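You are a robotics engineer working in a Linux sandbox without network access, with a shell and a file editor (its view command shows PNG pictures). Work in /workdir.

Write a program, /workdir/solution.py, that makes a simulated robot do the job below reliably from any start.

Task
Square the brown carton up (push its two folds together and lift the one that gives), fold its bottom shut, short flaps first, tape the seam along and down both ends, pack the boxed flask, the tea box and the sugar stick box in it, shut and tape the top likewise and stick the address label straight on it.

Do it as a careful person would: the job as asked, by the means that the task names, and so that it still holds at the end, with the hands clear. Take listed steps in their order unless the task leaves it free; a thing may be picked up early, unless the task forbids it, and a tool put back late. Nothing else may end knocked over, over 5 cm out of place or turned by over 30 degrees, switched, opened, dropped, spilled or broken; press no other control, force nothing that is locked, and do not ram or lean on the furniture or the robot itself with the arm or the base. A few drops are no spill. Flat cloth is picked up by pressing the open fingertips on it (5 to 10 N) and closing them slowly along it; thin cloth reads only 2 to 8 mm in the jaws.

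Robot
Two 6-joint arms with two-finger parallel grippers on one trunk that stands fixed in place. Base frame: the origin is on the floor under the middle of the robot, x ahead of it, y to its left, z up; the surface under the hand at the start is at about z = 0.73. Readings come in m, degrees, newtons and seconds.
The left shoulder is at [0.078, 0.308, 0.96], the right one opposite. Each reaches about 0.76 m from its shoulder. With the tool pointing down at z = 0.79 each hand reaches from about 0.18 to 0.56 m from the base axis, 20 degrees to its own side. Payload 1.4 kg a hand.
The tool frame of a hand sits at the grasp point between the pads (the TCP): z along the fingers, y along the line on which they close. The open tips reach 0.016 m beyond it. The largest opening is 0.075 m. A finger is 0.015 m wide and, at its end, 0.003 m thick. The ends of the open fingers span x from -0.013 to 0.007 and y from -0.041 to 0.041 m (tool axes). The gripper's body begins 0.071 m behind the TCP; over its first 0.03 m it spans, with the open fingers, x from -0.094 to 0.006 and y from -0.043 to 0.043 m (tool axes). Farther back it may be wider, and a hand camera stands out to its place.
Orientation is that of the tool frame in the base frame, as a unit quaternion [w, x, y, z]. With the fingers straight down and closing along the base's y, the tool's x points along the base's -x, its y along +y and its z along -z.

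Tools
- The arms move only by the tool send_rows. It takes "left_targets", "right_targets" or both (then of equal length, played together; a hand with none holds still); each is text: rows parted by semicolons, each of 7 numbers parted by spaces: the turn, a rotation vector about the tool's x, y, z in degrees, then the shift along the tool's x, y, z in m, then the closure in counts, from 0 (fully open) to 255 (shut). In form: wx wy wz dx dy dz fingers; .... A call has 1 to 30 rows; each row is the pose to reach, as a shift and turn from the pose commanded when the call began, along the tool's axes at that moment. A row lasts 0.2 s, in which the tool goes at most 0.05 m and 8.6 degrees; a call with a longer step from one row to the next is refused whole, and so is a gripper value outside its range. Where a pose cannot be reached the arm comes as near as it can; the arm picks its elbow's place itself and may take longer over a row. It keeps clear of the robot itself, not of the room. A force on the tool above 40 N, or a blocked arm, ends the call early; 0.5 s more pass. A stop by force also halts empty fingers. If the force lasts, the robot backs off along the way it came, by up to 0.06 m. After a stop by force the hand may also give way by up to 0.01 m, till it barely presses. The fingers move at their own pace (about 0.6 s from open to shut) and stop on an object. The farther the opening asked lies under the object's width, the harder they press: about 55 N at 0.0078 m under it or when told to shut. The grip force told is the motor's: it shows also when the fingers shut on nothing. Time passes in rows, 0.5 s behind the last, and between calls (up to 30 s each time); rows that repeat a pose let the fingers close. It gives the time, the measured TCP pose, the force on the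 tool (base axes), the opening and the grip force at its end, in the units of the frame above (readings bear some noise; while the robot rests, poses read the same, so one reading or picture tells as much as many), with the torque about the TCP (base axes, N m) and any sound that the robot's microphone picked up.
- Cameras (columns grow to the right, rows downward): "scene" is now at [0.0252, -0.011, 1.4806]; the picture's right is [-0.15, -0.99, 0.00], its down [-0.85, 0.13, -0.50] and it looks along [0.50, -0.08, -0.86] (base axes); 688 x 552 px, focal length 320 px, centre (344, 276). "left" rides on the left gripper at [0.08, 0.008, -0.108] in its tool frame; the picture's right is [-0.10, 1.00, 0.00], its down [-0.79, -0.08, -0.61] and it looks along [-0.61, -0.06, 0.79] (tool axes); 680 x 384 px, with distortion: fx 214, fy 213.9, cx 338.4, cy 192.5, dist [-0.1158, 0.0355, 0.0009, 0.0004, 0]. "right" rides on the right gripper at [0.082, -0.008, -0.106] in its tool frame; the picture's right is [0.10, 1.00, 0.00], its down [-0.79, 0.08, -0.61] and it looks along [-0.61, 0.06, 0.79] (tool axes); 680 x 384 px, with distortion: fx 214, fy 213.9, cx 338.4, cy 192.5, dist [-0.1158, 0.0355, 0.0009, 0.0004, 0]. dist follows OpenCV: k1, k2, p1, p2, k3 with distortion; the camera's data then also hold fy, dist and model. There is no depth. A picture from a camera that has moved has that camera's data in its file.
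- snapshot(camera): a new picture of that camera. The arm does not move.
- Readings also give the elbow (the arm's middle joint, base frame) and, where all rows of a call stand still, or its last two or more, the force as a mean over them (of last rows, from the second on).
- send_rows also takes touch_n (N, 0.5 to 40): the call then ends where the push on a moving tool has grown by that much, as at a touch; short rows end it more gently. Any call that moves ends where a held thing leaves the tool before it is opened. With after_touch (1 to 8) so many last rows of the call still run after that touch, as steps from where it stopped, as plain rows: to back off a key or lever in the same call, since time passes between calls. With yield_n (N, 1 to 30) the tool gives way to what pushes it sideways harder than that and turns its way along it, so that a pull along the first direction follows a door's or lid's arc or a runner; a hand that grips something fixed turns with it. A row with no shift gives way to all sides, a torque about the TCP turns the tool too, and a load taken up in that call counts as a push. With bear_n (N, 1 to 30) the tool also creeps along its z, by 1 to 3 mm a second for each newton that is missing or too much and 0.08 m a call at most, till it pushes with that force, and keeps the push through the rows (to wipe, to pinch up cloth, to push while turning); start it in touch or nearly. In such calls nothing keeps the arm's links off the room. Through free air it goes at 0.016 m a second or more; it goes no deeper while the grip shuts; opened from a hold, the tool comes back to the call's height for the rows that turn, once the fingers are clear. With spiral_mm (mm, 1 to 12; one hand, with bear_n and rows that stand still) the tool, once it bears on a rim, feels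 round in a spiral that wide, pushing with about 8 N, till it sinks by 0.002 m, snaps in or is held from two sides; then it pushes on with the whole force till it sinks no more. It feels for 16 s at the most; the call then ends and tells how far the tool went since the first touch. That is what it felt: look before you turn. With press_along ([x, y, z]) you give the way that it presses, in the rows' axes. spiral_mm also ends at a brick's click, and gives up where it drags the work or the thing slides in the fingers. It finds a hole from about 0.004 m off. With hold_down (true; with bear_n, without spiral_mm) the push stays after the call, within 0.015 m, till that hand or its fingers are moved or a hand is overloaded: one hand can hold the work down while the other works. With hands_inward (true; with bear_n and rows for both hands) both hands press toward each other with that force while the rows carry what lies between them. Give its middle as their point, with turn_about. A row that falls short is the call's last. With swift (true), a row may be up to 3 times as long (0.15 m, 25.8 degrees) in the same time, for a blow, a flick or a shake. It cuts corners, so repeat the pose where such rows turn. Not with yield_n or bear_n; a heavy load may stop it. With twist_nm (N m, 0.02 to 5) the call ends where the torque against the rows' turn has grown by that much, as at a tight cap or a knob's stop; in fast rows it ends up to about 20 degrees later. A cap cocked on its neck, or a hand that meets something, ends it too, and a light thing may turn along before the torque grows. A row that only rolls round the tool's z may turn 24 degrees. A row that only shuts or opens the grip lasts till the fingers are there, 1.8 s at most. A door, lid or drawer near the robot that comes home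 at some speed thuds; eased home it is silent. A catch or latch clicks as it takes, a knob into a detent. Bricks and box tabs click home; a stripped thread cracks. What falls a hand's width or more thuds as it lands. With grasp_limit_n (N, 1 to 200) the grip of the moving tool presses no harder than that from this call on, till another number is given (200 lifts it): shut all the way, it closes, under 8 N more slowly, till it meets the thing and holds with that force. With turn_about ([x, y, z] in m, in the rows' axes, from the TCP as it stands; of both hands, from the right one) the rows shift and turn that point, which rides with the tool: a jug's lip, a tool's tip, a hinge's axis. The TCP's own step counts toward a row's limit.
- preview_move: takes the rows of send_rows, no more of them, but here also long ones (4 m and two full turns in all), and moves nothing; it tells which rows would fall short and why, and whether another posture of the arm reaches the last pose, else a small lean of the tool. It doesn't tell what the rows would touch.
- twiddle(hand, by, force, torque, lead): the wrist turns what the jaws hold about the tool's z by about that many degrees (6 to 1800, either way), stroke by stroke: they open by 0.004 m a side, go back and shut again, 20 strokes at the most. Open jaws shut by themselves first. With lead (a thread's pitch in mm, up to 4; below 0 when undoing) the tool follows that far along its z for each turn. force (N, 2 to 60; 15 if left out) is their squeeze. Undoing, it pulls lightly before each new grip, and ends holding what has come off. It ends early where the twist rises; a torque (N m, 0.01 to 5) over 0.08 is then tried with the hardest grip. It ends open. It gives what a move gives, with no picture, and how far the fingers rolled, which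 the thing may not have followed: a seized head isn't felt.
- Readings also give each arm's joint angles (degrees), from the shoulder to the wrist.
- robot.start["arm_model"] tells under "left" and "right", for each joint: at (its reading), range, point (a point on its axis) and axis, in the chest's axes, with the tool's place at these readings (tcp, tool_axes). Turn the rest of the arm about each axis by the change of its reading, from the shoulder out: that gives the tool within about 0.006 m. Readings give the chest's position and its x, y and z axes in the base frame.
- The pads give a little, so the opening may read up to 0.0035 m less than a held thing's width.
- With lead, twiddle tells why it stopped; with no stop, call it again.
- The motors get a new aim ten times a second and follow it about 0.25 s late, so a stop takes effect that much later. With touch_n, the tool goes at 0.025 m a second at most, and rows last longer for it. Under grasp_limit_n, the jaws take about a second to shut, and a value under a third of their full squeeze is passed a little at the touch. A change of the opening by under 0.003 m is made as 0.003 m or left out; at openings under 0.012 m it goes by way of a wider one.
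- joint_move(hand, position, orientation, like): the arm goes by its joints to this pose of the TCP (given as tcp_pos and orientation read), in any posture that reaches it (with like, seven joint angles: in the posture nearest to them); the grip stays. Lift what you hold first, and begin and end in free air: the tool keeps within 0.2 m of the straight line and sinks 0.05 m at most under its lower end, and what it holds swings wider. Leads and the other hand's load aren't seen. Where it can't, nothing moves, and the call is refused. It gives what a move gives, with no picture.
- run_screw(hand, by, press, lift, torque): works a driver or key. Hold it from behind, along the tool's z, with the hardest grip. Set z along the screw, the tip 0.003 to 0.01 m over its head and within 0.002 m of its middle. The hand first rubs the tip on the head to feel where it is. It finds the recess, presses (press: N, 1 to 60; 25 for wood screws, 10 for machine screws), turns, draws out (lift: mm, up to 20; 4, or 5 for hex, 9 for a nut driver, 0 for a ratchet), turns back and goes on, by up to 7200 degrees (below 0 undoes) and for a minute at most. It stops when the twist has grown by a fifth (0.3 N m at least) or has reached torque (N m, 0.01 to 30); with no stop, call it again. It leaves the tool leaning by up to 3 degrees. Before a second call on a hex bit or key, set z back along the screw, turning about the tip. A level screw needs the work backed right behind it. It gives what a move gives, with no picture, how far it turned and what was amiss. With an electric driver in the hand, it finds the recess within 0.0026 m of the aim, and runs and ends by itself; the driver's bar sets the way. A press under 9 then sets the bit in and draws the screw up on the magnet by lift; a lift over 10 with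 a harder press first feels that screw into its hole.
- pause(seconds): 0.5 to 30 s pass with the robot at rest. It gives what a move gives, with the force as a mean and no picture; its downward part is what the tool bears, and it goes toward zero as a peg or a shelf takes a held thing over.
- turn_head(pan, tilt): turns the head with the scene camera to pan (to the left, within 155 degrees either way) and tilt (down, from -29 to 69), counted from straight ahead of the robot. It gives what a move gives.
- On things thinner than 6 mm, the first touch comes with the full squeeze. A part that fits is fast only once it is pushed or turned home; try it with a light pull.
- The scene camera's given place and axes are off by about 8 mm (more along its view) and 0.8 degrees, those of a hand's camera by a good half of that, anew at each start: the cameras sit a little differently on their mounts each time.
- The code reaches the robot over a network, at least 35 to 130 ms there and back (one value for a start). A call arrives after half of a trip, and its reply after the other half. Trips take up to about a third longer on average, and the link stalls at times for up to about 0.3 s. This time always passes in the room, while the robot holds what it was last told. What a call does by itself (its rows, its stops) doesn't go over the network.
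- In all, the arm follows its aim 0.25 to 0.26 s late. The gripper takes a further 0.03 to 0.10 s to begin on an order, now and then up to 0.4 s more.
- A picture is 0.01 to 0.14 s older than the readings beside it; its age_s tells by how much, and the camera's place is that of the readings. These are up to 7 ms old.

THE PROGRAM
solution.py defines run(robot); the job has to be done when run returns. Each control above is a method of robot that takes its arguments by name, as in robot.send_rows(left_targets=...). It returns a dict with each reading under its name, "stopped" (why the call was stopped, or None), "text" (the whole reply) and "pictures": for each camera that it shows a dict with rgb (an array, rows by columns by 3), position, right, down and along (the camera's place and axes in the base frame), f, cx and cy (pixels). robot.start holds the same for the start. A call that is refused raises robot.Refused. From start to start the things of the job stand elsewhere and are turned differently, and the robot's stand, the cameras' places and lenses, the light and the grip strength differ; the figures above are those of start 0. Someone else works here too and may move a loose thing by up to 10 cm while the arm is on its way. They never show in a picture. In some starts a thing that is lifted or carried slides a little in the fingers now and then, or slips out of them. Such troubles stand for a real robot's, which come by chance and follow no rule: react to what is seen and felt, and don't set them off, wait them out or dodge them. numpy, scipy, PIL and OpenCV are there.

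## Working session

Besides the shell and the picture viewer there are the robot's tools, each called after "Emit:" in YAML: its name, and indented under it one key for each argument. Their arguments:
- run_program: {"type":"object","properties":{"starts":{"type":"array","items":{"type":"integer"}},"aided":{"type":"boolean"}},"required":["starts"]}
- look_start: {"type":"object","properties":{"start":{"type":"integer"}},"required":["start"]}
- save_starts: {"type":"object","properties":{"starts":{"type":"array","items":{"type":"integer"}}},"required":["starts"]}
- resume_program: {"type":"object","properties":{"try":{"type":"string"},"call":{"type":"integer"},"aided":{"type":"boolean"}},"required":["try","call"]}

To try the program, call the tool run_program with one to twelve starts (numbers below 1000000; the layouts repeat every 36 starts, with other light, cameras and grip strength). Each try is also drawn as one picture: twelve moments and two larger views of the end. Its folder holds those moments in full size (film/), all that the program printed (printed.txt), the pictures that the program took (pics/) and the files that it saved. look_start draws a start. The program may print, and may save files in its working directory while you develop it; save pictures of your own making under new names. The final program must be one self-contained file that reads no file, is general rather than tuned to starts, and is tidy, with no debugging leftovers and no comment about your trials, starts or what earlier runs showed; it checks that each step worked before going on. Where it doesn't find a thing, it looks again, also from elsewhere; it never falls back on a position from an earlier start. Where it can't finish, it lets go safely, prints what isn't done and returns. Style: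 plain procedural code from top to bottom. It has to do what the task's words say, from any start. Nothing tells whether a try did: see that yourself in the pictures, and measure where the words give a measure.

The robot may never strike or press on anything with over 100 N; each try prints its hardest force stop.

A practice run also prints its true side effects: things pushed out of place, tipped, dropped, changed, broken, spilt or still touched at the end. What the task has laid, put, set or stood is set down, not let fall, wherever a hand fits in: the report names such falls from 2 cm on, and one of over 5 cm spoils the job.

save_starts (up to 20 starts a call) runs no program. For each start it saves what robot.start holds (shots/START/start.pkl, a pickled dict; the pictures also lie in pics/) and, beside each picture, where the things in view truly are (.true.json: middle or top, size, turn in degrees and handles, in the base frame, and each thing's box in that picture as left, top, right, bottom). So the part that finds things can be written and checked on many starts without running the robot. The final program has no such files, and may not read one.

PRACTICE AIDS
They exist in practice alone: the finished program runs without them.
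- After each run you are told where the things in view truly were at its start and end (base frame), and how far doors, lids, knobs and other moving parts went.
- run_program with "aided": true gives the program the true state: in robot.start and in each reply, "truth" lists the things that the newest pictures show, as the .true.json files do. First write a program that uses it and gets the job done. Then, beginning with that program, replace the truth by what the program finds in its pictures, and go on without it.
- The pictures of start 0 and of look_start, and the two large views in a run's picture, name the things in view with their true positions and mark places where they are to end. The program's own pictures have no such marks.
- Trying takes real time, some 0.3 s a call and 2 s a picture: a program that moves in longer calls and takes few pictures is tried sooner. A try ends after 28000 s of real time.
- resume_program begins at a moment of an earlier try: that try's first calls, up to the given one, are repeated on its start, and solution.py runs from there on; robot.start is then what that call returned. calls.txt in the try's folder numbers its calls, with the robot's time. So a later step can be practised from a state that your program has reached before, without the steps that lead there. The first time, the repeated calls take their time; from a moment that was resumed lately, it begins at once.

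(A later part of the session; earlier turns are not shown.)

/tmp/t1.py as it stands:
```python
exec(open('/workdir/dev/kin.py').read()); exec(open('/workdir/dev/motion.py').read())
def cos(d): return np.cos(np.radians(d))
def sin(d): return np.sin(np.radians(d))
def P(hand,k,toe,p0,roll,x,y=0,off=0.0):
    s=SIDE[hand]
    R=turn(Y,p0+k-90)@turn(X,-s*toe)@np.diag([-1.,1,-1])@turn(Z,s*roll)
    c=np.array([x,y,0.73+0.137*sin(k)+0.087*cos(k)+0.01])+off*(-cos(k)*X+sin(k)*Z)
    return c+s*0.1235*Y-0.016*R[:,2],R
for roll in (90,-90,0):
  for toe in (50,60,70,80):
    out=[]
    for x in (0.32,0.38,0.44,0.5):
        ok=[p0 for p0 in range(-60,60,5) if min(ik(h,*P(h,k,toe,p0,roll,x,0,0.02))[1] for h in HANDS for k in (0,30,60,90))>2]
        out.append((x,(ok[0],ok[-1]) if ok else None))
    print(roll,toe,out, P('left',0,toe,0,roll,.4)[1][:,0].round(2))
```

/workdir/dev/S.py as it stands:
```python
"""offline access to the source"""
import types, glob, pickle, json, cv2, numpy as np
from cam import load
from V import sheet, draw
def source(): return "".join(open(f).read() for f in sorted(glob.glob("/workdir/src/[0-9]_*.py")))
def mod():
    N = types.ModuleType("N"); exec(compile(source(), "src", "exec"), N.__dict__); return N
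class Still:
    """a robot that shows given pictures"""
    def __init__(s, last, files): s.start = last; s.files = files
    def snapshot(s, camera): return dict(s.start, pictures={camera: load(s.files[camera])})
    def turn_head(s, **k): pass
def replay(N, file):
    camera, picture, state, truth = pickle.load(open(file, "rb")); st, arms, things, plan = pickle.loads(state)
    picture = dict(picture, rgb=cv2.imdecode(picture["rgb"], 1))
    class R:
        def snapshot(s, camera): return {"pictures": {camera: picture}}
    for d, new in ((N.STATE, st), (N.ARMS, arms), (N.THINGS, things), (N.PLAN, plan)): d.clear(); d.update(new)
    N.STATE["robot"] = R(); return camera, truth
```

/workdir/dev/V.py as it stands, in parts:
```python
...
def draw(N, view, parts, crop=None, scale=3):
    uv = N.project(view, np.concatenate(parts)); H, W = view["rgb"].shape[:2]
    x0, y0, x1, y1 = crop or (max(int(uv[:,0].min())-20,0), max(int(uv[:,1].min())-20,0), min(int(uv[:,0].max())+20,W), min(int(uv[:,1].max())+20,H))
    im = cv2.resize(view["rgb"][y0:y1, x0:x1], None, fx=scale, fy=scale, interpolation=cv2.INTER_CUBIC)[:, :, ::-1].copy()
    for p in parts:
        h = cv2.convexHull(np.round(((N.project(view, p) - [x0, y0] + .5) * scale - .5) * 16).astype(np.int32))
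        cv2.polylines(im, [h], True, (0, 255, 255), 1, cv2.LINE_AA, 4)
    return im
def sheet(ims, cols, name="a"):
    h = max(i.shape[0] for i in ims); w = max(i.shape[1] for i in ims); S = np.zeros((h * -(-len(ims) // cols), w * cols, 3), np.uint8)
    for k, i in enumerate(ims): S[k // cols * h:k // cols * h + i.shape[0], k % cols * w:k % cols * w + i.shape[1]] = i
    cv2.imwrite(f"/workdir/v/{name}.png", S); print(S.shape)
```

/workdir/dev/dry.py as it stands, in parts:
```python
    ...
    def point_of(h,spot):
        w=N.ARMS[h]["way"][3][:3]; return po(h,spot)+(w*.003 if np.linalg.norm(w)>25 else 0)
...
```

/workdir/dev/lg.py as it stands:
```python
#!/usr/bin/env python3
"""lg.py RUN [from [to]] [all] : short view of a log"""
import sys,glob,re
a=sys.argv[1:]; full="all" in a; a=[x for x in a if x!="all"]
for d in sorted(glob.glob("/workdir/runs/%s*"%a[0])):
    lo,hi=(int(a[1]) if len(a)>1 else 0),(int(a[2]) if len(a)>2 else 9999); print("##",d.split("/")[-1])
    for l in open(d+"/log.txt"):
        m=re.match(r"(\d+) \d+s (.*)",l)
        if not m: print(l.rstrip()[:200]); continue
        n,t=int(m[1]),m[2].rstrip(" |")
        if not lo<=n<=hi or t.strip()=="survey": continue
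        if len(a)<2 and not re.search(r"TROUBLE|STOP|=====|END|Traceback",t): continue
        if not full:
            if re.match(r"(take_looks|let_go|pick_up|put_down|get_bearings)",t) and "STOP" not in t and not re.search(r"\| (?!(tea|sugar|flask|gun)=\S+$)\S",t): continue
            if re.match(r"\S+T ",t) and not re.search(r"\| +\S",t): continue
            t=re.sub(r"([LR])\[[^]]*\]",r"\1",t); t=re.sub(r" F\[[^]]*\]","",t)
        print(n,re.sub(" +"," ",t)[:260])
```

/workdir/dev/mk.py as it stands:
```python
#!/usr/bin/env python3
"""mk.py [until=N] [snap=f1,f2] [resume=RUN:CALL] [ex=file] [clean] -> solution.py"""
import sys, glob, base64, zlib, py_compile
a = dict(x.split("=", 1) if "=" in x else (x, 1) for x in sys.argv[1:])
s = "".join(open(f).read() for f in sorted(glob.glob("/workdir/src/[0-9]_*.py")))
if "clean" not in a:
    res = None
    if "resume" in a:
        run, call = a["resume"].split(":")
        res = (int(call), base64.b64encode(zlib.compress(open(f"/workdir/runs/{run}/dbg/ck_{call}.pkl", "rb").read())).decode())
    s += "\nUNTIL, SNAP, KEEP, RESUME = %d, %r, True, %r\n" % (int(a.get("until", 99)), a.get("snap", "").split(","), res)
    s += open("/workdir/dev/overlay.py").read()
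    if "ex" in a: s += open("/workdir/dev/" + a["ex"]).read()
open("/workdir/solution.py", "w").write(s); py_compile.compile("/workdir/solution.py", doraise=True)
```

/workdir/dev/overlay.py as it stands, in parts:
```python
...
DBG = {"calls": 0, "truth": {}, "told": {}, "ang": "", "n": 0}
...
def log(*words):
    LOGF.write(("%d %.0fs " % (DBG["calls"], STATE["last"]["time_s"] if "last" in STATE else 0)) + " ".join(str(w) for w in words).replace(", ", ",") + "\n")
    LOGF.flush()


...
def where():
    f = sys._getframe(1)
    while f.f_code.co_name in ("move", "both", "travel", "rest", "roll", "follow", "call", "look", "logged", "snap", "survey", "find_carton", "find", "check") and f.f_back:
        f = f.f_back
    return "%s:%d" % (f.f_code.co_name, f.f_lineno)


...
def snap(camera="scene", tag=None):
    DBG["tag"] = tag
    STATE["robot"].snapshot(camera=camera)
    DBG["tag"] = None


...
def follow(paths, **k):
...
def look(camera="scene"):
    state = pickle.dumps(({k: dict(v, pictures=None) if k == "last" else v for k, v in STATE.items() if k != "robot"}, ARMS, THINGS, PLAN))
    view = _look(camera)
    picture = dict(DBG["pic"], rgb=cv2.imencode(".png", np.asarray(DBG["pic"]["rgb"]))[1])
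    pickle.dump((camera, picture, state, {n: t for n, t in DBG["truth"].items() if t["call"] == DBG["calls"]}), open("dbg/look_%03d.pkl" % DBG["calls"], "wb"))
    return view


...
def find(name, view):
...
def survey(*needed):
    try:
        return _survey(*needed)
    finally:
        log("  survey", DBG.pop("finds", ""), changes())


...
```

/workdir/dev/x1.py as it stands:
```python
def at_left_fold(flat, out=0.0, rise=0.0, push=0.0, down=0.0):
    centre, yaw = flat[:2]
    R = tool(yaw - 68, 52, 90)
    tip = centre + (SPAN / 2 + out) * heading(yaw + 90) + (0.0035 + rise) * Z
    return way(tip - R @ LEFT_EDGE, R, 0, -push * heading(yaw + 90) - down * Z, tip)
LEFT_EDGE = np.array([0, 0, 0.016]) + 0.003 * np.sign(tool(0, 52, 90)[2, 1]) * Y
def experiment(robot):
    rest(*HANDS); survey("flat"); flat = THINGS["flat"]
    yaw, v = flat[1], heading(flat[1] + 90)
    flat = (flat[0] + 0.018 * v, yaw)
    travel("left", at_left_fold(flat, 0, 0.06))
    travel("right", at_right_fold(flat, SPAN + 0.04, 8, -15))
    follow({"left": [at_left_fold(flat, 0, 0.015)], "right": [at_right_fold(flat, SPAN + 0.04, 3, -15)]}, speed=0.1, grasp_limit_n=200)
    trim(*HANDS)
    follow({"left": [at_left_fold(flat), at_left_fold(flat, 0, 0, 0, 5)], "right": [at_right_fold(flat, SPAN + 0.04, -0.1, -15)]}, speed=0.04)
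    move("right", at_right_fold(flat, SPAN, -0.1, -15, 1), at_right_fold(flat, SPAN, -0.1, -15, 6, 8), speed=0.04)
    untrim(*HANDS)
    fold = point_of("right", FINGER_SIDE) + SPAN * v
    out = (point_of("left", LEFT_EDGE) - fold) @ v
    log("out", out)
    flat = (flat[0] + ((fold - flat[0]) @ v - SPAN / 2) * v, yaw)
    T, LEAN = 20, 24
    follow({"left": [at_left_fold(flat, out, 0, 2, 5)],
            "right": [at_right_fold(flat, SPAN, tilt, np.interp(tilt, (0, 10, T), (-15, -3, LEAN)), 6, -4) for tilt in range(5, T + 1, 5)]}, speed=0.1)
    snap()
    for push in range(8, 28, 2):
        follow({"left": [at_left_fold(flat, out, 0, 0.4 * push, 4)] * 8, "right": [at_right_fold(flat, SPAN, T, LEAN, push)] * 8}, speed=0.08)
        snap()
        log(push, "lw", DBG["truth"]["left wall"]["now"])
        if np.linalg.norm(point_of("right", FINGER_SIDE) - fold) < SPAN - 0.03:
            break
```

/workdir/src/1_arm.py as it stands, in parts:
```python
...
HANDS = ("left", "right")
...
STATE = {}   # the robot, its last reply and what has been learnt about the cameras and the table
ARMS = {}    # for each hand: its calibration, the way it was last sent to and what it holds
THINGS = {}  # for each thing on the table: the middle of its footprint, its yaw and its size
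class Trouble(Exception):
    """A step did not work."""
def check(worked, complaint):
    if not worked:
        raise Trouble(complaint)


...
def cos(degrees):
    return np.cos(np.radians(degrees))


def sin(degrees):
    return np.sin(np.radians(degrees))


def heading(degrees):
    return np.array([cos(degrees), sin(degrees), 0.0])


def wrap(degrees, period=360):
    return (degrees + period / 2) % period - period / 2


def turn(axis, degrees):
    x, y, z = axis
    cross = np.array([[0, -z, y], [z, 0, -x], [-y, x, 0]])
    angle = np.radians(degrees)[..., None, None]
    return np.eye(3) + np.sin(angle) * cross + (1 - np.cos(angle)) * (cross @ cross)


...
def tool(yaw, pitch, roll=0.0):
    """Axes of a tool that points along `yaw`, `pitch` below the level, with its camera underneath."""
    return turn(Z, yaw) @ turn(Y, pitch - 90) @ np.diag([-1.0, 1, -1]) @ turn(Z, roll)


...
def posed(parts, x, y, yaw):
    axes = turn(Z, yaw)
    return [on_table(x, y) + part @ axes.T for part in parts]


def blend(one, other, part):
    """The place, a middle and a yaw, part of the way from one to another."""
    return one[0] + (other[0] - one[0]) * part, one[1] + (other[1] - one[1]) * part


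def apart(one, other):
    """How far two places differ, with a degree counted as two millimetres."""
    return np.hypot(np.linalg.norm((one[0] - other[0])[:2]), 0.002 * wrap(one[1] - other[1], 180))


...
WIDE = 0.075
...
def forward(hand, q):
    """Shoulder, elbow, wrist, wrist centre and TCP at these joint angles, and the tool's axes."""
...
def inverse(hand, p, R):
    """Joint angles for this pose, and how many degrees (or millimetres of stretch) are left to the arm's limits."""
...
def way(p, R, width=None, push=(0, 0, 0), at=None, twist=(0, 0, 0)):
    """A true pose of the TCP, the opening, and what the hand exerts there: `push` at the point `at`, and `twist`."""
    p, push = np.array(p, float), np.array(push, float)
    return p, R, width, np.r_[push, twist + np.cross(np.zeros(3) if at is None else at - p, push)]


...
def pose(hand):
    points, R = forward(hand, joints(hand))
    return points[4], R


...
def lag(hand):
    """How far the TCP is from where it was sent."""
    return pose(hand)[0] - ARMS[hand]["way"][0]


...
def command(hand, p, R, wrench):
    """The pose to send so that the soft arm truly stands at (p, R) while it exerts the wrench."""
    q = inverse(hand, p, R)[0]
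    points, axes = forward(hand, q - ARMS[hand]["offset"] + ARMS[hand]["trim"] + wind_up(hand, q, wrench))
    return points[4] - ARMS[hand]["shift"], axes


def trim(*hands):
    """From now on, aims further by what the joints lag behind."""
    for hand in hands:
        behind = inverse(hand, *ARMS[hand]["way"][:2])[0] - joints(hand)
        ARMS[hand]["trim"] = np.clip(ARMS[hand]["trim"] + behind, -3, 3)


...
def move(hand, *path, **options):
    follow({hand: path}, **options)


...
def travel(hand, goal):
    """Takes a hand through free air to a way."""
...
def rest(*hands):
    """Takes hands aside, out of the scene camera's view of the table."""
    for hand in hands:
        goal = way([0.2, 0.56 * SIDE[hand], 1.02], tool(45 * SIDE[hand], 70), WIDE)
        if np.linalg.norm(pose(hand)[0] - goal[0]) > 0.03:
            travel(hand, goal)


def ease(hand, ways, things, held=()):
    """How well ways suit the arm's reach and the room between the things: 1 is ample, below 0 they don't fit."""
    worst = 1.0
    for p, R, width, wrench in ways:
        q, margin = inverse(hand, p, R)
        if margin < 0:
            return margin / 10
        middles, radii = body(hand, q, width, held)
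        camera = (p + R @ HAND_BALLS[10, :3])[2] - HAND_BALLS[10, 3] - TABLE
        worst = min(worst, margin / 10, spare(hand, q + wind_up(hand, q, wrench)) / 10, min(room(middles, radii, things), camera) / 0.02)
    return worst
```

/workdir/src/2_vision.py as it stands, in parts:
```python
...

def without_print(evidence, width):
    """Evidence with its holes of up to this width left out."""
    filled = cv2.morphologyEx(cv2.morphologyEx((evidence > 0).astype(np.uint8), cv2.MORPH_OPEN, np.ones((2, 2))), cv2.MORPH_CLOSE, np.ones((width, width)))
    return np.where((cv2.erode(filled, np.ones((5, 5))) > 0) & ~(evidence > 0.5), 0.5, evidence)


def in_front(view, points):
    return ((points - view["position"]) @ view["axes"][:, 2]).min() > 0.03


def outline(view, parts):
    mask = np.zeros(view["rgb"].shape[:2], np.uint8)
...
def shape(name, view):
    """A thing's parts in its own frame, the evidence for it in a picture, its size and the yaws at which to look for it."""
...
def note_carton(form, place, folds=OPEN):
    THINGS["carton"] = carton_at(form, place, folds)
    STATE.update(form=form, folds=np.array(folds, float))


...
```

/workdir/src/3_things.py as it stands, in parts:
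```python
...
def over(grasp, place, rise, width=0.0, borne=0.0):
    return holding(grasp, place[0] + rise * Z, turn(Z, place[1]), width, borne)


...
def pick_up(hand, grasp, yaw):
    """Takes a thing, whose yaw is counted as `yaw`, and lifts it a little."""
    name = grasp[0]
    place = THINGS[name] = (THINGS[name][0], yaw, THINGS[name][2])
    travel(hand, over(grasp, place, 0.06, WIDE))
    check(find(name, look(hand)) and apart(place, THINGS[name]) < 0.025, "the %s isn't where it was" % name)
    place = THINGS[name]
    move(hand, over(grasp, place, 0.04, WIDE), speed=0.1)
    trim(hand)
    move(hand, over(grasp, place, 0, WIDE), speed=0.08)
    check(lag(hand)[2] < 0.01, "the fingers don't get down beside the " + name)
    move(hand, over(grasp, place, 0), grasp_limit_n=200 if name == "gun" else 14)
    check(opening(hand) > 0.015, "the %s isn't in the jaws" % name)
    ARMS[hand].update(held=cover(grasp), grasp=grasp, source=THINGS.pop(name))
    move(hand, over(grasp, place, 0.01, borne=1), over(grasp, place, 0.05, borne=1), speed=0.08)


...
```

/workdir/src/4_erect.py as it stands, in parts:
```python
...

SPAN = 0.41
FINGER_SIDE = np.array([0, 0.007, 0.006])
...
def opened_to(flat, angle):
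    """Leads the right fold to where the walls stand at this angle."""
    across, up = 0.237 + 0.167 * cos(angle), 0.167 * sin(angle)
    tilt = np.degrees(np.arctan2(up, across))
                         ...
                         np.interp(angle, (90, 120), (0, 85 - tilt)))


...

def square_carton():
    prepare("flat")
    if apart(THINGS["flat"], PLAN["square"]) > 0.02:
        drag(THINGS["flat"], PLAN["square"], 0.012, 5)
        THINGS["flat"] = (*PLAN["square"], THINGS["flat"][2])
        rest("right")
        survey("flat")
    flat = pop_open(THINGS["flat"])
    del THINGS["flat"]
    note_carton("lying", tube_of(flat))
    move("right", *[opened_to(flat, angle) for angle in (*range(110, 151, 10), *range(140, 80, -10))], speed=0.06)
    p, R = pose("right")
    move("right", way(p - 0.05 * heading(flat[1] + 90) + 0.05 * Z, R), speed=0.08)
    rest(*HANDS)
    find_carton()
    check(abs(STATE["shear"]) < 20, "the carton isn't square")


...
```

```bash
cd /workdir; dev/lg.py 090 115 999 | sed -e 's/experiment//'
```

```text
## 090_start0
115 :1920 |L e[-1,-1,2] r0 o0.0 |R e[1,2,-1] r0 o0.0
117 :1924 |L e[0,-2,3] r0 o0.0 |R e[0,2,-2] r1 o0.0
118 8 lw 2.0
119 :1924 |L e[-1,-2,3] r0 o0.0 |R e[0,3,-2] r1 o0.0
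120 10 lw 2.0
121 :1924 |L e[-1,-2,3] r0 o0.0 |R e[0,3,-2] r1 o0.0
122 12 lw 2.0
123 :1924 |L e[-1,-1,3] r0 o0.0 |R e[0,5,-3] r1 o0.0
124 14 lw 2.0
125 :1924 |L e[0,0,3] r0 o0.0 |R e[-1,6,-4] r2 o0.0
126 16 lw 2.0
127 :1924 |L e[0,1,3] r0 o0.0 |R e[-1,9,-5] r2 o0.0
128 18 lw 2.0
129 :1924 |L e[2,4,3] r0 o0.0 |R e[-1,11,-6] r3 o0.0
130 20 lw 2.0
131 :1924 |L e[3,5,4] r1 o0.0 |R e[-1,13,-7] r3 o0.0
132 22 lw 2.1
133 :1924 |L e[3,5,4] r1 o0.0 |R e[1,45,-15] r9 o0.0 | lw=49
134 24 lw 49.7
134 END real 44s
```

```bash
cd /workdir
python - <<'EOF'
f='dev/x1.py'; s=open(f).read()
s=s[:s.index("def experiment")]+'''
RIGHT_EDGE = np.array([0, 0.0128, 0.016]) * [1, np.sign(tool(0, 67, -90)[2, 1]), 1]
def at_right_edge(flat, span, tilt, push=0.0, down=0.0, rise=0.0):
    centre, yaw = flat[:2]
    v, R = heading(yaw + 90), tool(yaw + 68, 67, -90)
    point = centre + (SPAN / 2 - span * cos(tilt)) * v + (0.01 + span * sin(tilt) + rise) * Z
    return way(point - R @ RIGHT_EDGE, R, 0.019, push * (cos(tilt) * v - sin(tilt) * Z) - down * Z, point)
def experiment(robot):
    rest(*HANDS); survey("flat"); flat = THINGS["flat"]
    yaw, v = flat[1], heading(flat[1] + 90)
    flat = (flat[0] + 0.018 * v, yaw)
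    travel("left", at_left_fold(flat, 0, 0.06))
    travel("right", at_right_edge(flat, SPAN + 0.035, 0, rise=0.06))
    follow({"left": [at_left_fold(flat, 0, 0.015)], "right": [at_right_edge(flat, SPAN + 0.035, 0, rise=0.015)]}, speed=0.1, grasp_limit_n=200)
    trim(*HANDS)
    follow({"left": [at_left_fold(flat), at_left_fold(flat, 0, 0, 0, 5)], "right": [at_right_edge(flat, SPAN + 0.035, 0), at_right_edge(flat, SPAN + 0.035, 0, 0, 2)]}, speed=0.04)
    rise = lag("right")[2]
    move("right", at_right_edge(flat, SPAN, 0, 1, 0.5, rise), at_right_edge(flat, SPAN, 0, 8, 1, rise), speed=0.04)
    fold = point_of("right", RIGHT_EDGE) + SPAN * v
    out = (point_of("left", LEFT_EDGE) - fold) @ v
    log("out", out, rise)
    flat = (flat[0] + ((fold - flat[0]) @ v - SPAN / 2) * v, yaw)
    T = 20
    follow({"left": [at_left_fold(flat, out, 0, 3, 5)], "right": [at_right_edge(flat, SPAN, tilt, 9, -0.5) for tilt in range(2, T + 1, 6)]}, speed=0.1)
    snap()
    for push in range(10, 28, 2):
        follow({"left": [at_left_fold(flat, out, 0, 0.4 * push, 4)] * 8, "right": [at_right_edge(flat, SPAN, T, push, -0.5)] * 8}, speed=0.08)
        snap()
        log(push, "lw", DBG["truth"]["left wall"]["now"])
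        if np.linalg.norm(point_of("right", RIGHT_EDGE) - fold) < SPAN - 0.02:
            break
    follow({"left": [at_left_fold(flat, out, 0, 2, 3)], "right": [opened_to(flat, angle) for angle in (60, 70, 80, 90, 105)]}, speed=0.06)
    snap()
    move("left", at_left_fold(flat, out), at_left_fold(flat, 0.06, 0.04), at_left_fold(flat, 0.16, 0.18))
    for angles in ((110, 120, 130), (140,), (150,), (140, 130, 120, 110, 100, 90)):
        move("right", *[opened_to(flat, angle) for angle in angles], speed=0.06)
        snap()
    p, R = pose("right")
    move("right", way(p - 0.05 * heading(flat[1] + 90) + 0.05 * Z, R), speed=0.08)
'''
open(f,'w').write(s)
EOF
dev/mk.py resume=087_start0:108 ex=x1.py
```

```text
(no output)
```

Emit:
resume_program:
  try: "087_start0"
  call: 108
  aided: true

```text
start 0: the program ran to its end; ended at 216 s after 23 calls; force stops 0; side effects: none; picture: runs/091_start0/film.png
truly, at the start (base frame, m): boxed flask middle [0.328, 0.045, 0.757], turned -90.0 degrees; brown carton inside top [0.408, -0.221, 0.818], turned -90.0 degrees; tea box middle [0.43, 0.172, 0.751], turned 1.0 degrees; sugar stick box middle [0.448, -0.028, 0.747], turned 0.0 degrees; address label middle [0.563, 0.06, 0.805], turned -90.0 degrees; brown carton left bottom flap middle [0.363, -0.186, 0.739], turned to 0.0 degrees (shut 90.0, open 0.0); brown carton front bottom flap middle [0.359, -0.221, 0.732], turned to 0.0 degrees (shut 90.0, open 0.0); brown carton left wall middle [0.453, -0.186, 0.739], turned to 2.0 degrees (shut 90.0, open 0.0); brown carton back bottom flap middle [0.361, -0.391, 0.742], turned to 0.0 degrees (shut 90.0, open 0.0); brown carton back wall middle [0.454, -0.391, 0.742], turned to 178.0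 degrees (shut 90.0, open 0.0); brown carton left top flap middle [0.543, -0.185, 0.739], turned to 0.0 degrees (shut 90.0, open 0.0); brown carton front top flap middle [0.547, -0.22, 0.732], turned to 0.0 degrees (shut 90.0, open 0.0); brown carton back top flap middle [0.548, -0.39, 0.742], turned to 0.0 degrees (shut 90.0, open 0.0); label feeder middle [0.589, 0.06, 0.767], turned -90.0 degrees
truly, at the end (base frame, m): boxed flask middle [0.299, 0.205, 0.757], turned -77.0 degrees; brown carton inside top [0.388, -0.179, 0.818], turned -93.0 degrees; tea box middle [0.451, 0.144, 0.751], turned -24.0 degrees; sugar stick box middle [0.57, 0.209, 0.747], turned -12.0 degrees; address label middle [0.563, 0.06, 0.805], turned -90.0 degrees; brown carton left wall middle [0.434, -0.147, 0.739], turned to 2.0 degrees (shut 90.0, open 0.0); brown carton left top flap middle [0.524, -0.152, 0.739], turned to 0.0 degrees (shut 90.0, open 0.0); brown carton left bottom flap middle [0.345, -0.141, 0.739], turned to 0.0 degrees (shut 90.0, open 0.0); label feeder middle [0.589, 0.06, 0.767], turned -90.0 degrees; brown carton back bottom flap middle [0.329, -0.346, 0.742], turned to 0.0 degrees (shut 90.0, open 0.0); brown carton front top flap middle [0.526, -0.187, 0.732], turned to 0.0 degrees (shut 90.0, open 0.0); brown carton front bottom flap middle [0.339, -0.176, 0.732], turned to 0.0 degrees (shut 90.0, open 0.0); brown carton back wall middle [0.423, -0.351, 0.742], turned to 178.0 degrees (shut 90.0, open 0.0); brown carton back top flap middle [0.516, -0.357, 0.742], turned to 0.0 degrees (shut 90.0, open 0.0); red tape gun middle [0.492, -0.651, 0.759], turned 10.0 degrees
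truly, parts that move: brown carton left bottom flap turns from 90 (shut) to 0 (open) degrees: 0 at the start, 0 to 0 on the way, 0 at the end; brown carton front bottom flap turns from 90 (shut) to 0 (open) degrees: 0 at the start, 0 to 0 on the way, 0 at the end; brown carton left wall turns from 90 (shut) to 0 (open) degrees: 2 at the start, 2 to 2 on the way, 2 at the end; brown carton back bottom flap turns from 90 (shut) to 0 (open) degrees: 0 at the start, 0 to 0 on the way, 0 at the end; brown carton back wall turns from 90 (shut) to 0 (open) degrees: 178 at the start, 178 to 178 on the way, 178 at the end; brown carton left top flap turns from 90 (shut) to 0 (open) degrees: 0 at the start, 0 to 0 on the way, 0 at the end; brown carton front top flap turns from 90 (shut) to 0 (open) degrees: 0 at the start, 0 to 0 on the way, 0 at the end; brown carton back top flap turns from 90 (shut) to 0 (open) degrees: 0 at the start, 0 to 0 on the way, 0 at the end
```

```bash
cd /workdir; dev/lg.py 091 112 999 | sed -e 's/experiment//'
```

```text
## 091_start0
112 :1917 |L e[1,0,1] r0 o0.0 |R e[-11,-22,82] r45 o18.6
113 :1919 |L e[1,0,8] r0 o0.0 |R e[-15,-12,70] r44 o18.6
114 :1921 |L e[1,0,8] r0 o0.0 |R e[-92,13,37] r44 o18.6
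114 out -0.007095164188771573 0.070009030291734
115 :1927 |L e[-2,-17,16] r4 o0.0 |R e[-138,13,14] r45 o18.6
117 :1930 |L e[0,-26,23] r7 o0.0 |R e[-141,13,14] r45 o18.6
118 10 lw 2.0
120 :1935 |L e[1,-26,24] r7 o0.0 |R e[-163,-191,-7] r174 o0.0
122 :1937 |L e[9,-158,-121] r8 o0.0 |R e[-163,-191,-7] r174 o0.0
123 :1939 |R e[-147,-311,-2] r175 o0.0
125 :1939 |R e[-141,-351,2] r175 o0.0
127 :1939 |R e[-133,-383,6] r175 o0.0
129 :1939 |R e[-161,-149,-11] r171 o0.0
131 :1942 |R e[2,51,-50] r0 o0.0
131 END real 26s
```

```bash
cd /workdir/dev; cat > t.py <<'EOF'
from S import *
N=mod()
for h in N.HANDS: N.ARMS[h]={"offset":np.zeros(6),"shift":np.zeros(3)}
for p in ((.42,-.49,.745),(.45,-.40,.745),(.45,-.33,.745),(.5,-.4,.745),(.42,-.45,.88)):
  print(p)
  for pitch in (60,67,75):
    print(pitch,[ (yaw,[int(N.inverse("right",np.array(p),N.tool(yaw,pitch,r))[1]) for r in (90,-90)]) for yaw in (30,45,60,75,90)])
print(N.inverse("right",np.array((.42,-.49,.745)),N.tool(65,67,-90))[0].round(), N.tool(65,67,-90).round(2))
EOF
python t.py
```

```text
(0.42, -0.49, 0.745)
60 [(30, [59, -34]), (45, [52, -54]), (60, [38, -49]), (75, [24, -32]), (90, [12, -17])]
67 [(30, [61, -33]), (45, [51, -52]), (60, [40, -53]), (75, [30, -36]), (90, [21, -20])]
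75 [(30, [55, -31]), (45, [48, -48]), (60, [42, -57]), (75, [35, -40]), (90, [30, -24])]
(0.45, -0.4, 0.745)
60 [(30, [62, -17]), (45, [59, -37]), (60, [51, -57]), (75, [37, -47]), (90, [24, -30])]
67 [(30, [68, -16]), (45, [61, -35]), (60, [50, -54]), (75, [40, -51]), (90, [30, -34])]
75 [(30, [62, -15]), (45, [55, -32]), (60, [48, -50]), (75, [42, -55]), (90, [36, -38])]
(0.45, -0.33, 0.745)
60 [(30, [55, -4]), (45, [61, -23]), (60, [58, -44]), (75, [48, -59]), (90, [35, -41])]
67 [(30, [60, -4]), (45, [68, -22]), (60, [59, -41]), (75, [49, -60]), (90, [39, -45])]
75 [(30, [67, -3]), (45, [62, -21]), (60, [55, -39]), (75, [48, -56]), (90, [42, -49])]
(0.5, -0.4, 0.745)
60 [(30, [63, -14]), (45, [59, -33]), (60, [44, -53]), (75, [27, -51]), (90, [3, -33])]
67 [(30, [64, -14]), (45, [54, -32]), (60, [42, -51]), (75, [30, -54]), (90, [14, -37])]
75 [(30, [55, -13]), (45, [47, -30]), (60, [39, -48]), (75, [31, -58]), (90, [23, -41])]
(0.42, -0.45, 0.88)
60 [(30, [48, -28]), (45, [36, -48]), (60, [23, -55]), (75, [11, -37]), (90, [0, -21])]
67 [(30, [42, -26]), (45, [33, -46]), (60, [24, -59]), (75, [14, -41]), (90, [6, -25])]
75 [(30, [36, -24]), (45, [30, -42]), (60, [24, -60]), (75, [18, -46]), (90, [12, -29])]
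[-38.  44. 105.  36.  68. 166.] [[ 0.91 -0.39  0.17]
 [-0.42 -0.83  0.35]
 [-0.   -0.39 -0.92]]
```

```bash
cd /workdir/dev; cat >> t.py <<'EOF'
print("left")
for p in ((.43,-.06,.745),(.45,.03,.745),(.5,.1,.745),(.35,0,.745),(.52,-.05,.745)):
  print(p,[ (pitch,yaw,[int(N.inverse("left",np.array(p),N.tool(yaw,pitch,r))[1]) for r in (90,-90)]) for pitch in (52,) for yaw in (-50,-68,-80,-90)])
EOF
python t.py | tail -5; sed -i 's/67, -90/67, 90/g' x1.py; cd ..; python - <<'EOF'
f='src/1_arm.py'; s=open(f).read()
s=s.replace('''    q = inverse(hand, p, R)[0]
    points, axes = forward(hand, q - ARMS''','''    q, margin = inverse(hand, p, R)
    check(margin > -5, "the %s arm doesn't reach" % hand)
    points, axes = forward(hand, q - ARMS''')
open(f,'w').write(s)
EOF
dev/mk.py resume=087_start0:108 ex=x1.py
```

```text
(0.43, -0.06, 0.745) [(52, -50, [27, 38]), (52, -68, [8, 56]), (52, -80, [-4, 60]), (52, -90, [-16, 56])]
(0.45, 0.03, 0.745) [(52, -50, [17, 48]), (52, -68, [-2, 61]), (52, -80, [-16, 56]), (52, -90, [-30, 52])]
(0.5, 0.1, 0.745) [(52, -50, [6, 58]), (52, -68, [-14, 57]), (52, -80, [-30, 52]), (52, -90, [-44, 48])]
(0.35, 0, 0.745) [(52, -50, [30, 38]), (52, -68, [10, 49]), (52, -80, [-3, 56]), (52, -90, [-16, 56])]
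(0.52, -0.05, 0.745) [(52, -50, [19, 44]), (52, -68, [1, 51]), (52, -80, [-12, 24]), (52, -90, [-24, -1])]
```

Emit:
resume_program:
  try: "087_start0"
  call: 108
  aided: true

```text
start 0: the program ran to its end; ended at 209 s after 16 calls; force stops 0; side effects: wp carton back is still touched; wp carton left bottom is still touched; picture: runs/092_start0/film.png
truly, at the start (base frame, m): boxed flask middle [0.328, 0.045, 0.757], turned -90.0 degrees; brown carton inside top [0.408, -0.221, 0.818], turned -90.0 degrees; tea box middle [0.43, 0.172, 0.751], turned 1.0 degrees; sugar stick box middle [0.448, -0.028, 0.747], turned 0.0 degrees; address label middle [0.563, 0.06, 0.805], turned -90.0 degrees; brown carton left bottom flap middle [0.363, -0.186, 0.739], turned to 0.0 degrees (shut 90.0, open 0.0); brown carton front bottom flap middle [0.359, -0.221, 0.732], turned to 0.0 degrees (shut 90.0, open 0.0); brown carton left wall middle [0.453, -0.186, 0.739], turned to 2.0 degrees (shut 90.0, open 0.0); brown carton back bottom flap middle [0.361, -0.391, 0.742], turned to 0.0 degrees (shut 90.0, open 0.0); brown carton back wall middle [0.454, -0.391, 0.742], turned to 178.0 degrees (shut 90.0, open 0.0); brown carton left top flap middle [0.543, -0.185, 0.739], turned to 0.0 degrees (shut 90.0, open 0.0); brown carton front top flap middle [0.547, -0.22, 0.732], turned to 0.0 degrees (shut 90.0, open 0.0); brown carton back top flap middle [0.548, -0.39, 0.742], turned to 0.0 degrees (shut 90.0, open 0.0); label feeder middle [0.589, 0.06, 0.767], turned -90.0 degrees
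truly, at the end (base frame, m): boxed flask middle [0.299, 0.205, 0.757], turned -77.0 degrees; tea box middle [0.451, 0.144, 0.751], turned -24.0 degrees; sugar stick box middle [0.57, 0.209, 0.747], turned -12.0 degrees; address label middle [0.563, 0.06, 0.805], turned -90.0 degrees; brown carton right wall middle [0.427, -0.28, 0.818], turned to 98.8 degrees (shut 90.0, open 0.0); brown carton left bottom flap middle [0.353, -0.048, 0.82], turned to 22.2 degrees (shut 90.0, open 0.0); brown carton back wall middle [0.434, -0.145, 0.903], turned to 81.2 degrees (shut 90.0, open 0.0); brown carton left top flap middle [0.53, -0.042, 0.817], turned to 0.0 degrees (shut 90.0, open 0.0); brown carton right bottom flap middle [0.337, -0.275, 0.818], turned to 0.1 degrees (shut 90.0, open 0.0); brown carton back bottom flap middle [0.341, -0.14, 0.904], turned to -1.4 degrees (shut 90.0, open 0.0); brown carton back top flap middle [0.528, -0.151, 0.903], turned to 0.0 degrees (shut 90.0, open 0.0); brown carton front bottom flap middle [0.339, -0.166, 0.732], turned to 0.1 degrees (shut 90.0, open 0.0); label feeder middle [0.589, 0.06, 0.767], turned -90.0 degrees; leaflet middle [0.827, -0.3, 0.863], turned -90.0 degrees; red tape gun middle [0.492, -0.651, 0.759], turned 10.0 degrees
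truly, parts that move: brown carton left bottom flap turns from 90 (shut) to 0 (open) degrees: 0 at the start, 0 to 22.2 on the way, 22.2 at the end; brown carton front bottom flap turns from 90 (shut) to 0 (open) degrees: 0 at the start, 0 to 0.1 on the way, 0.1 at the end; brown carton left wall turns from 90 (shut) to 0 (open) degrees: 2 at the start, 2 to 98.8 on the way, 98.8 at the end; brown carton back bottom flap turns from 90 (shut) to 0 (open) degrees: 0 at the start, -1.4 to 0 on the way, -1.4 at the end; brown carton back wall turns from 90 (shut) to 0 (open) degrees: 178 at the start, 81.2 to 178 on the way, 81.2 at the end; brown carton left top flap turns from 90 (shut) to 0 (open) degrees: 0 at the start, 0 to 0 on the way, 0 at the end; brown carton front top flap turns from 90 (shut) to 0 (open) degrees: 0 at the start, 0 to 0 on the way, 0 at the end; brown carton back top flap turns from 90 (shut) to 0 (open) degrees: 0 at the start, 0 to 0 on the way, 0 at the end
.py", line 26, in check
    raise Trouble(complaint)
<run_path>.Trouble: the left arm doesn't reach
```

```bash
cd /workdir; dev/lg.py 092 112 999 | sed -e 's/experiment//'
```

```text
## 092_start0
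112 :1918 |L e[1,0,0] r0 o0.0 |R e[1,-3,4] r1 o18.6
113 :1920 |L e[0,1,2] r0 o0.0 |R e[-2,-1,0] r0 o18.6
114 :1922 |L e[1,2,2] r1 o0.0 |R e[1,-4,1] r1 o18.2
114 out 0.006530011114163235 -0.00016567802845157686
115 :1928 |L e[2,2,2] r1 o0.0 |R e[-3,4,-8] r1 o18.2 | lw=5
117 :1931 |L e[2,2,3] r1 o0.0 |R e[-3,5,-7] r1 o18.2
118 10 lw 7.0
119 :1931 |L e[1,2,3] r1 o0.0 |R e[-7,32,0] r8 o18.6 | lw=42
120 12 lw 42.2
121 :1936 |L e[2,2,3] r0 o0.0 |R e[2,-15,8] r4 o0.0 | lb=22 lw=98
122 TROUBLE command:202 the left arm doesn't reach
123 :1938 |L e[2,2,3] r0 o0.0 |R e[2,-15,8] r4 o0.0 | STOP the left arm doesn't reach
124 Traceback [('run',1890),('',1938),('move',263),('follow',1764),('follow',1753),('follow',229),('command',202),('check',1848),('check',26)] Trouble("the left arm doesn't reach")
124 END real 30s
```

```bash
cd /workdir
python - <<'EOF'
f='src/4_erect.py'; s=open(f).read()
a=s.index("SPAN = 0.41"); b=s.index("def square_carton")
s=s[:a]+'''# The flat carton gives only to a push right at the level of its creases. Each hand gets an edge of a fingertip to that
# level by standing its other finger on the table.
SPAN = 0.41
LEFT_EDGE = np.array([0, -0.003, 0.016])
RIGHT_EDGE = np.array([0, 0.0128, 0.016])


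def at_left_fold(flat, out=0.0, rise=0.0, push=0.0, down=0.0):
    centre, yaw = flat[:2]
    v, R = heading(yaw + 90), tool(yaw - 68, 50, -90)
    edge = centre + (SPAN / 2 + out) * v + (0.0037 + rise) * Z
    return way(edge - R @ LEFT_EDGE, R, 0, -push * v - down * Z, edge)


def at_right_fold(flat, span, tilt, push=0.0, down=0.0, rise=0.0):
    """The finger's edge `span` from the left fold, on a line tilted up from the table, pushing toward that fold."""
    centre, yaw = flat[:2]
    v, R = heading(yaw + 90), tool(yaw + 68, 67, 90)
    edge = centre + (SPAN / 2 - span * cos(tilt)) * v + (0.01 + span * sin(tilt) + rise) * Z
    return way(edge - R @ RIGHT_EDGE, R, 0.019, push * (cos(tilt) * v - sin(tilt) * Z) - down * Z, edge)


def opened_to(flat, angle):
    """The side of the right hand's shut fingers leads the lifted fold to where the walls stand at this angle."""
    centre, yaw = flat[:2]
    v, lean = heading(yaw + 90), np.interp(angle, (60, 105, 125), (5, 33, 40))
    across, up = 0.237 + 0.167 * cos(angle), 0.167 * sin(angle)
    slope = np.interp(angle, (90, 120), (np.degrees(np.arctan2(up, across)), 85))
    R = turn(Z, yaw) @ turn(X, -lean) @ turn(Y, -np.interp(lean, (20, 40), (8, 22))) @ tool(0, 90)
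    point = centre + (SPAN / 2 - across) * v + (0.008 + up) * Z
    return way(point - R @ [0, 0.007, 0.006], R, 0, 3 * (cos(slope) * v - sin(slope) * Z), point)


def tube_of(flat):
    return flat[0] + 0.1 * heading(flat[1] + 90), flat[1]


def squaring_ease(flat, things):
    flat = (flat[0] + 0.018 * heading(flat[1] + 90), flat[1])
    return min(ease("left", [at_left_fold(flat, 0, 0, 6, 5), at_left_fold(flat, 0.07, 0.06), at_left_fold(flat, 0.14, 0.18)], things),
               ease("right", [at_right_fold(flat, SPAN + 0.035, 0), at_right_fold(flat, SPAN, 20, 18), opened_to(flat, 105), opened_to(flat, 145)], things))


def pop_open(flat):
    """Pushes the two folds together and lifts the right one till the walls part. Returns where the carton then lies."""
    yaw, v = flat[1], heading(flat[1] + 90)
    flat, clear_of = (flat[0] + 0.018 * v, yaw), SPAN + 0.035
    travel("left", at_left_fold(flat, 0, 0.06))
    travel("right", at_right_fold(flat, clear_of, 0, rise=0.06))
    follow({"left": [at_left_fold(flat, 0, 0.015)], "right": [at_right_fold(flat, clear_of, 0, rise=0.015)]}, speed=0.1, grasp_limit_n=200)
    trim(*HANDS)
    follow({"left": [at_left_fold(flat), at_left_fold(flat, down=5)],
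            "right": [at_right_fold(flat, clear_of, 0), at_right_fold(flat, clear_of, 0, down=2.5)]}, speed=0.04)
    rise = lag("right")[2]
    move("right", at_right_fold(flat, SPAN, 0, 1, 0.5, rise), at_right_fold(flat, SPAN, 0, 8, 1, rise), speed=0.04)
    fold = point_of("right", RIGHT_EDGE) + SPAN * v
    out = (point_of("left", LEFT_EDGE) - fold) @ v
    check(-0.015 < out < 0.025, "the fingers aren't at the folds")
    flat = (flat[0] + ((fold - flat[0]) @ v - SPAN / 2) * v, yaw)
    follow({"left": [at_left_fold(flat, out, 0, 3, 5)], "right": [at_right_fold(flat, SPAN, tilt, 9, -0.5) for tilt in (2, 8, 14, 20)]}, speed=0.1)
    for push in range(11, 28, 2):
        follow({"left": [at_left_fold(flat, out, 0, 0.4 * push, 4)] * 6, "right": [at_right_fold(flat, SPAN, 20, push, -0.5)] * 6}, speed=0.08)
        if np.linalg.norm(point_of("right", RIGHT_EDGE) - fold) < SPAN - 0.02:
            follow({"left": [at_left_fold(flat, out, 0, 2, 3)], "right": [opened_to(flat, angle) for angle in (60, 70, 80, 90, 102)]}, speed=0.06)
            move("left", at_left_fold(flat, out + 0.003), at_left_fold(flat, 0.07, 0.06), at_left_fold(flat, 0.14, 0.18))
            return flat
    follow({"left": [at_left_fold(flat, out, 0, 2, 4)], "right": [at_right_fold(flat, SPAN, tilt, 7) for tilt in (20, 10, 0)]}, speed=0.1)
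    raise Trouble("the folds don't give")


'''+s[b:]
s=s.replace('''    note_carton("lying", tube_of(flat))
    move("right", *[opened_to(flat, angle) for angle in (*range(110, 151, 10), *range(140, 80, -10))], speed=0.06)''','''    note_carton("lying", (flat[0] + 0.085 * heading(flat[1] + 90), flat[1]))
    move("right", *[opened_to(flat, angle) for angle in (*range(115, 146, 10), 145, *range(140, 80, -10))], speed=0.06)''')
open(f,'w').write(s)
EOF
cd dev; cat > t.py <<'EOF'
from S import *
import sys
N=mod(); print(N.tool(-68,50,-90)@N.LEFT_EDGE - N.tool(-68,50,-90)@N.TIP, N.tool(68,67,90)@(N.RIGHT_EDGE-N.TIP))
ims=[]
for f in sorted(glob.glob("../runs/087*/dbg/look_*.pkl")):
    cam,T=replay(N,f)
    if cam=="scene" or not N.ARMS[cam]["offset"].any(): continue
    p=N.pose(cam)[0]; n=min(N.BOXES,key=lambda n:np.linalg.norm((N.THINGS[n][0]-p)[:2])); v=N.look(cam); ok=N.find(n,v)
    print(f[8:],n,"%.2f"%N.STATE["match"][n],(1000*(N.THINGS[n][0][:2]-T[n]["centre"][:2])).round())
    if n=="flask" and len(ims)<4:
        parts,e=N.shape(n,v)[:2]; g=np.nan_to_num(e*100+128,nan=128).astype(np.uint8); g=np.dstack([g,g,np.where(np.isnan(e),255,g).astype(np.uint8)])
        ims+= [draw(N,dict(v,rgb=g),N.posed(parts,*N.THINGS[n][0][:2],N.THINGS[n][1]),(150,0,530,260),1)] if ims else [draw(N,v,N.posed(parts,*N.THINGS[n][0][:2],N.THINGS[n][1]),(150,0,530,260),1),draw(N,dict(v,rgb=g),parts,(150,0,530,260),1)]
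sheet(ims,4)
EOF
python t.py
```

```text
[ 0.0008609  -0.00213079  0.00192836] [0.00441379 0.01092451 0.00500136]
087_start0/dbg/look_032.pkl sugar 0.88 [7. 4.]
087_start0/dbg/look_043.pkl flask 0.74 [3. 2.]
087_start0/dbg/look_054.pkl tea 0.89 [3. 3.]
087_start19/dbg/look_032.pkl sugar 0.87 [3. 1.]
087_start19/dbg/look_043.pkl flask 0.71 [ 0. -3.]
087_start19/dbg/look_121.pkl sugar 0.88 [1. 0.]
087_start19/dbg/look_132.pkl tea 0.84 [ 0. -0.]
087_start19/dbg/look_185.pkl tea 0.79 [1. 2.]
087_start19/dbg/look_196.pkl flask 0.72 [-0. -0.]
087_start22/dbg/look_032.pkl tea 0.80 [-6. -2.]
087_start22/dbg/look_043.pkl flask 0.51 [-3. 29.]
087_start22/dbg/look_052.pkl sugar 0.80 [ 2. -4.]
087_start22/dbg/look_063.pkl flask 0.52 [-3. 31.]
087_start22/dbg/look_071.pkl sugar 0.86 [-0. -6.]
087_start22/dbg/look_082.pkl flask 0.52 [-3. 29.]
087_start22/dbg/look_090.pkl sugar 0.87 [ 1. -5.]
087_start22/dbg/look_101.pkl flask 0.55 [-3. 23.]
087_start22/dbg/look_112.pkl tea 0.81 [-5. -8.]
(260, 1520, 3)
```

View /workdir/v/a.png

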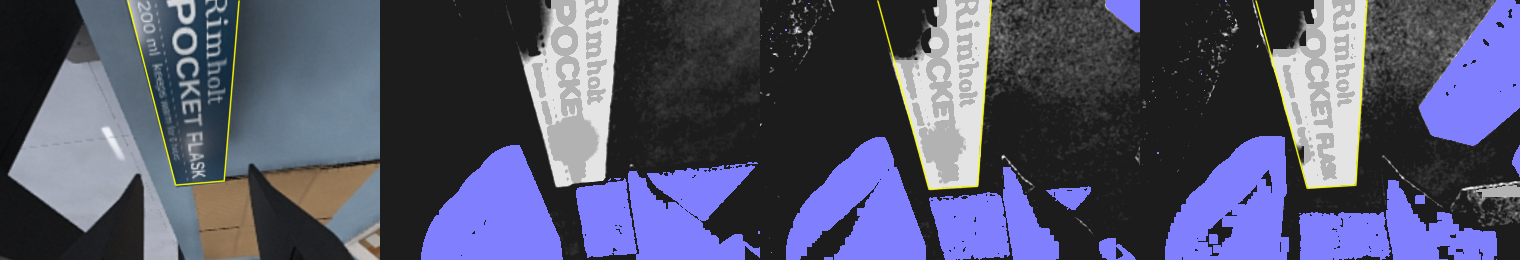

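```bash
cd /workdir; python - <<'EOF'
f='src/2_vision.py'; s=open(f).read()
a=s.index("def without_print"); b=s.index("def in_front")
s=s[:a]+'''def without_print(evidence, width):
    """Evidence for a convex thing with the print and the glare on it left out; these may cut it by this width."""
    patches = cv2.morphologyEx(cv2.morphologyEx((evidence > 0).astype(np.uint8), cv2.MORPH_OPEN, np.ones((3, 3))), cv2.MORPH_CLOSE, np.ones((width, width)))
    for contour in cv2.findContours(patches, cv2.RETR_EXTERNAL, cv2.CHAIN_APPROX_SIMPLE)[0]:
        hull = cv2.convexHull(contour)
        if cv2.contourArea(hull) < 1.7 * cv2.contourArea(contour):
            cv2.fillConvexPoly(patches, hull, 1)
    return np.where((cv2.erode(patches, np.ones((5, 5))) > 0) & ~(evidence > 0.5), 0.5, evidence)


'''+s[b:]
open(f,'w').write(s)
f='src/3_things.py'; s=open(f).read()
s=s.replace('''    check(find(name, look(hand)) and apart(place, THINGS[name]) < 0.025, "the %s isn't where it was" % name)
    place = THINGS[name]
''','''    if find(name, look(hand)) and apart(place, THINGS[name]) < 0.015:
        place = blend(place, (THINGS[name][0], yaw + wrap(THINGS[name][1] - yaw, 180)), 0.6)
    else:
        rest(hand)
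        survey(name)
        check(apart(place, THINGS[name]) < 0.012, "the %s was moved" % name)
        travel(hand, over(grasp, place, 0.06, WIDE))
''')
s=s.replace('''source=THINGS.pop(name))''','''source=(*place[:2], THINGS.pop(name)[2]))''')
open(f,'w').write(s)
EOF
cd dev; sed -i 's/if n=="flask" and len(ims)<4:/if n=="flask" and "start22" in f and len(ims)<4:/; s/^    print(f\[8:\],n/    if n=="flask": print(f[8:],n/' t.py; python t.py; cat t1.py | head -30
```

```text
[ 0.0008609  -0.00213079  0.00192836] [0.00441379 0.01092451 0.00500136]
087_start0/dbg/look_043.pkl flask 0.76 [3. 2.]
087_start19/dbg/look_043.pkl flask 0.72 [-0. -3.]
087_start19/dbg/look_196.pkl flask 0.73 [-0. -0.]
087_start22/dbg/look_043.pkl flask 0.67 [-7. -7.]
087_start22/dbg/look_063.pkl flask 0.66 [-6. -5.]
087_start22/dbg/look_082.pkl flask 0.67 [-6. -6.]
087_start22/dbg/look_101.pkl flask 0.70 [-3. 26.]
(260, 1520, 3)
from S import *
from V import shots
import sys,time
N=mod(); ims=[]
TR={"flask":"boxed flask","tea":"tea box","sugar":"sugar stick box","gun":"red tape gun","feeder":"label feeder","leaflet":"leaflet"}
def one(tag,last,f,T):
    N.begin(Still(last,{"scene":f})); t=time.time()
    try: N.calibrate_scene()
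    except N.Trouble as e: print(tag,e); return
    N.THINGS.clear(); v=N.look(); s=""; parts=[]
    for n in(*N.BOXES,"flat","gun","feeder","leaflet"):
        ok=N.find(n,v); s+=" %s %.2f"%(n[:4],N.STATE["match"][n])
        if ok:
            c,yaw,size=N.THINGS[n]; parts+=N.posed(N.shape(n,v)[0],*c[:2],yaw)[::1 if n!="flat" else 2]
            if n=="flat" and "brown carton" in T:
                t_=T["brown carton"]; tc=np.array(t_["centre"])-0.085*N.heading(t_["yaw"]+180); s+=" (%d,%d,%d)"%(*((c-tc)[:2]*1000).round(),round(N.wrap(yaw-t_["yaw"]-90,180)))
            elif TR.get(n) in T:
                t_=T[TR[n]]; s+=" (%d,%d,%d)"%(*((c-t_["centre"])[:2]*1000).round(),round(N.wrap(yaw-t_["yaw"]-90*(n in("feeder","leaflet")),180)))
    print(tag,np.round(N.STATE["edges"],3),s,"%.1fs"%(time.time()-t))
    w=dict(v,rgb=np.where(v["hidden"][...,None],v["rgb"]//2+np.uint8([100,0,0]),v["rgb"])); ims.append(draw(N,w,parts,(100,40,660,420),.9))
if sys.argv[1]=="runs":
  for run in('083_start0','083_start3','083_start9','083_start19','083_start27','084_start22'):
    S=shots(run); T={}
    for f,(cam,last,seen) in S[::-1]: T.update(seen)
    one(run,S[1][1][1],S[1][0],T)
else:
  for s in map(int,sys.argv[1:]):
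    f=f'../shots/{s}/pics/000_scene.png'; one(s,pickle.load(open(f'../shots/{s}/start.pkl','rb')),f,{t['name']:t for t in json.load(open(f.replace('.png','.true.json')))['things']})
sheet(ims[:9],3)
```

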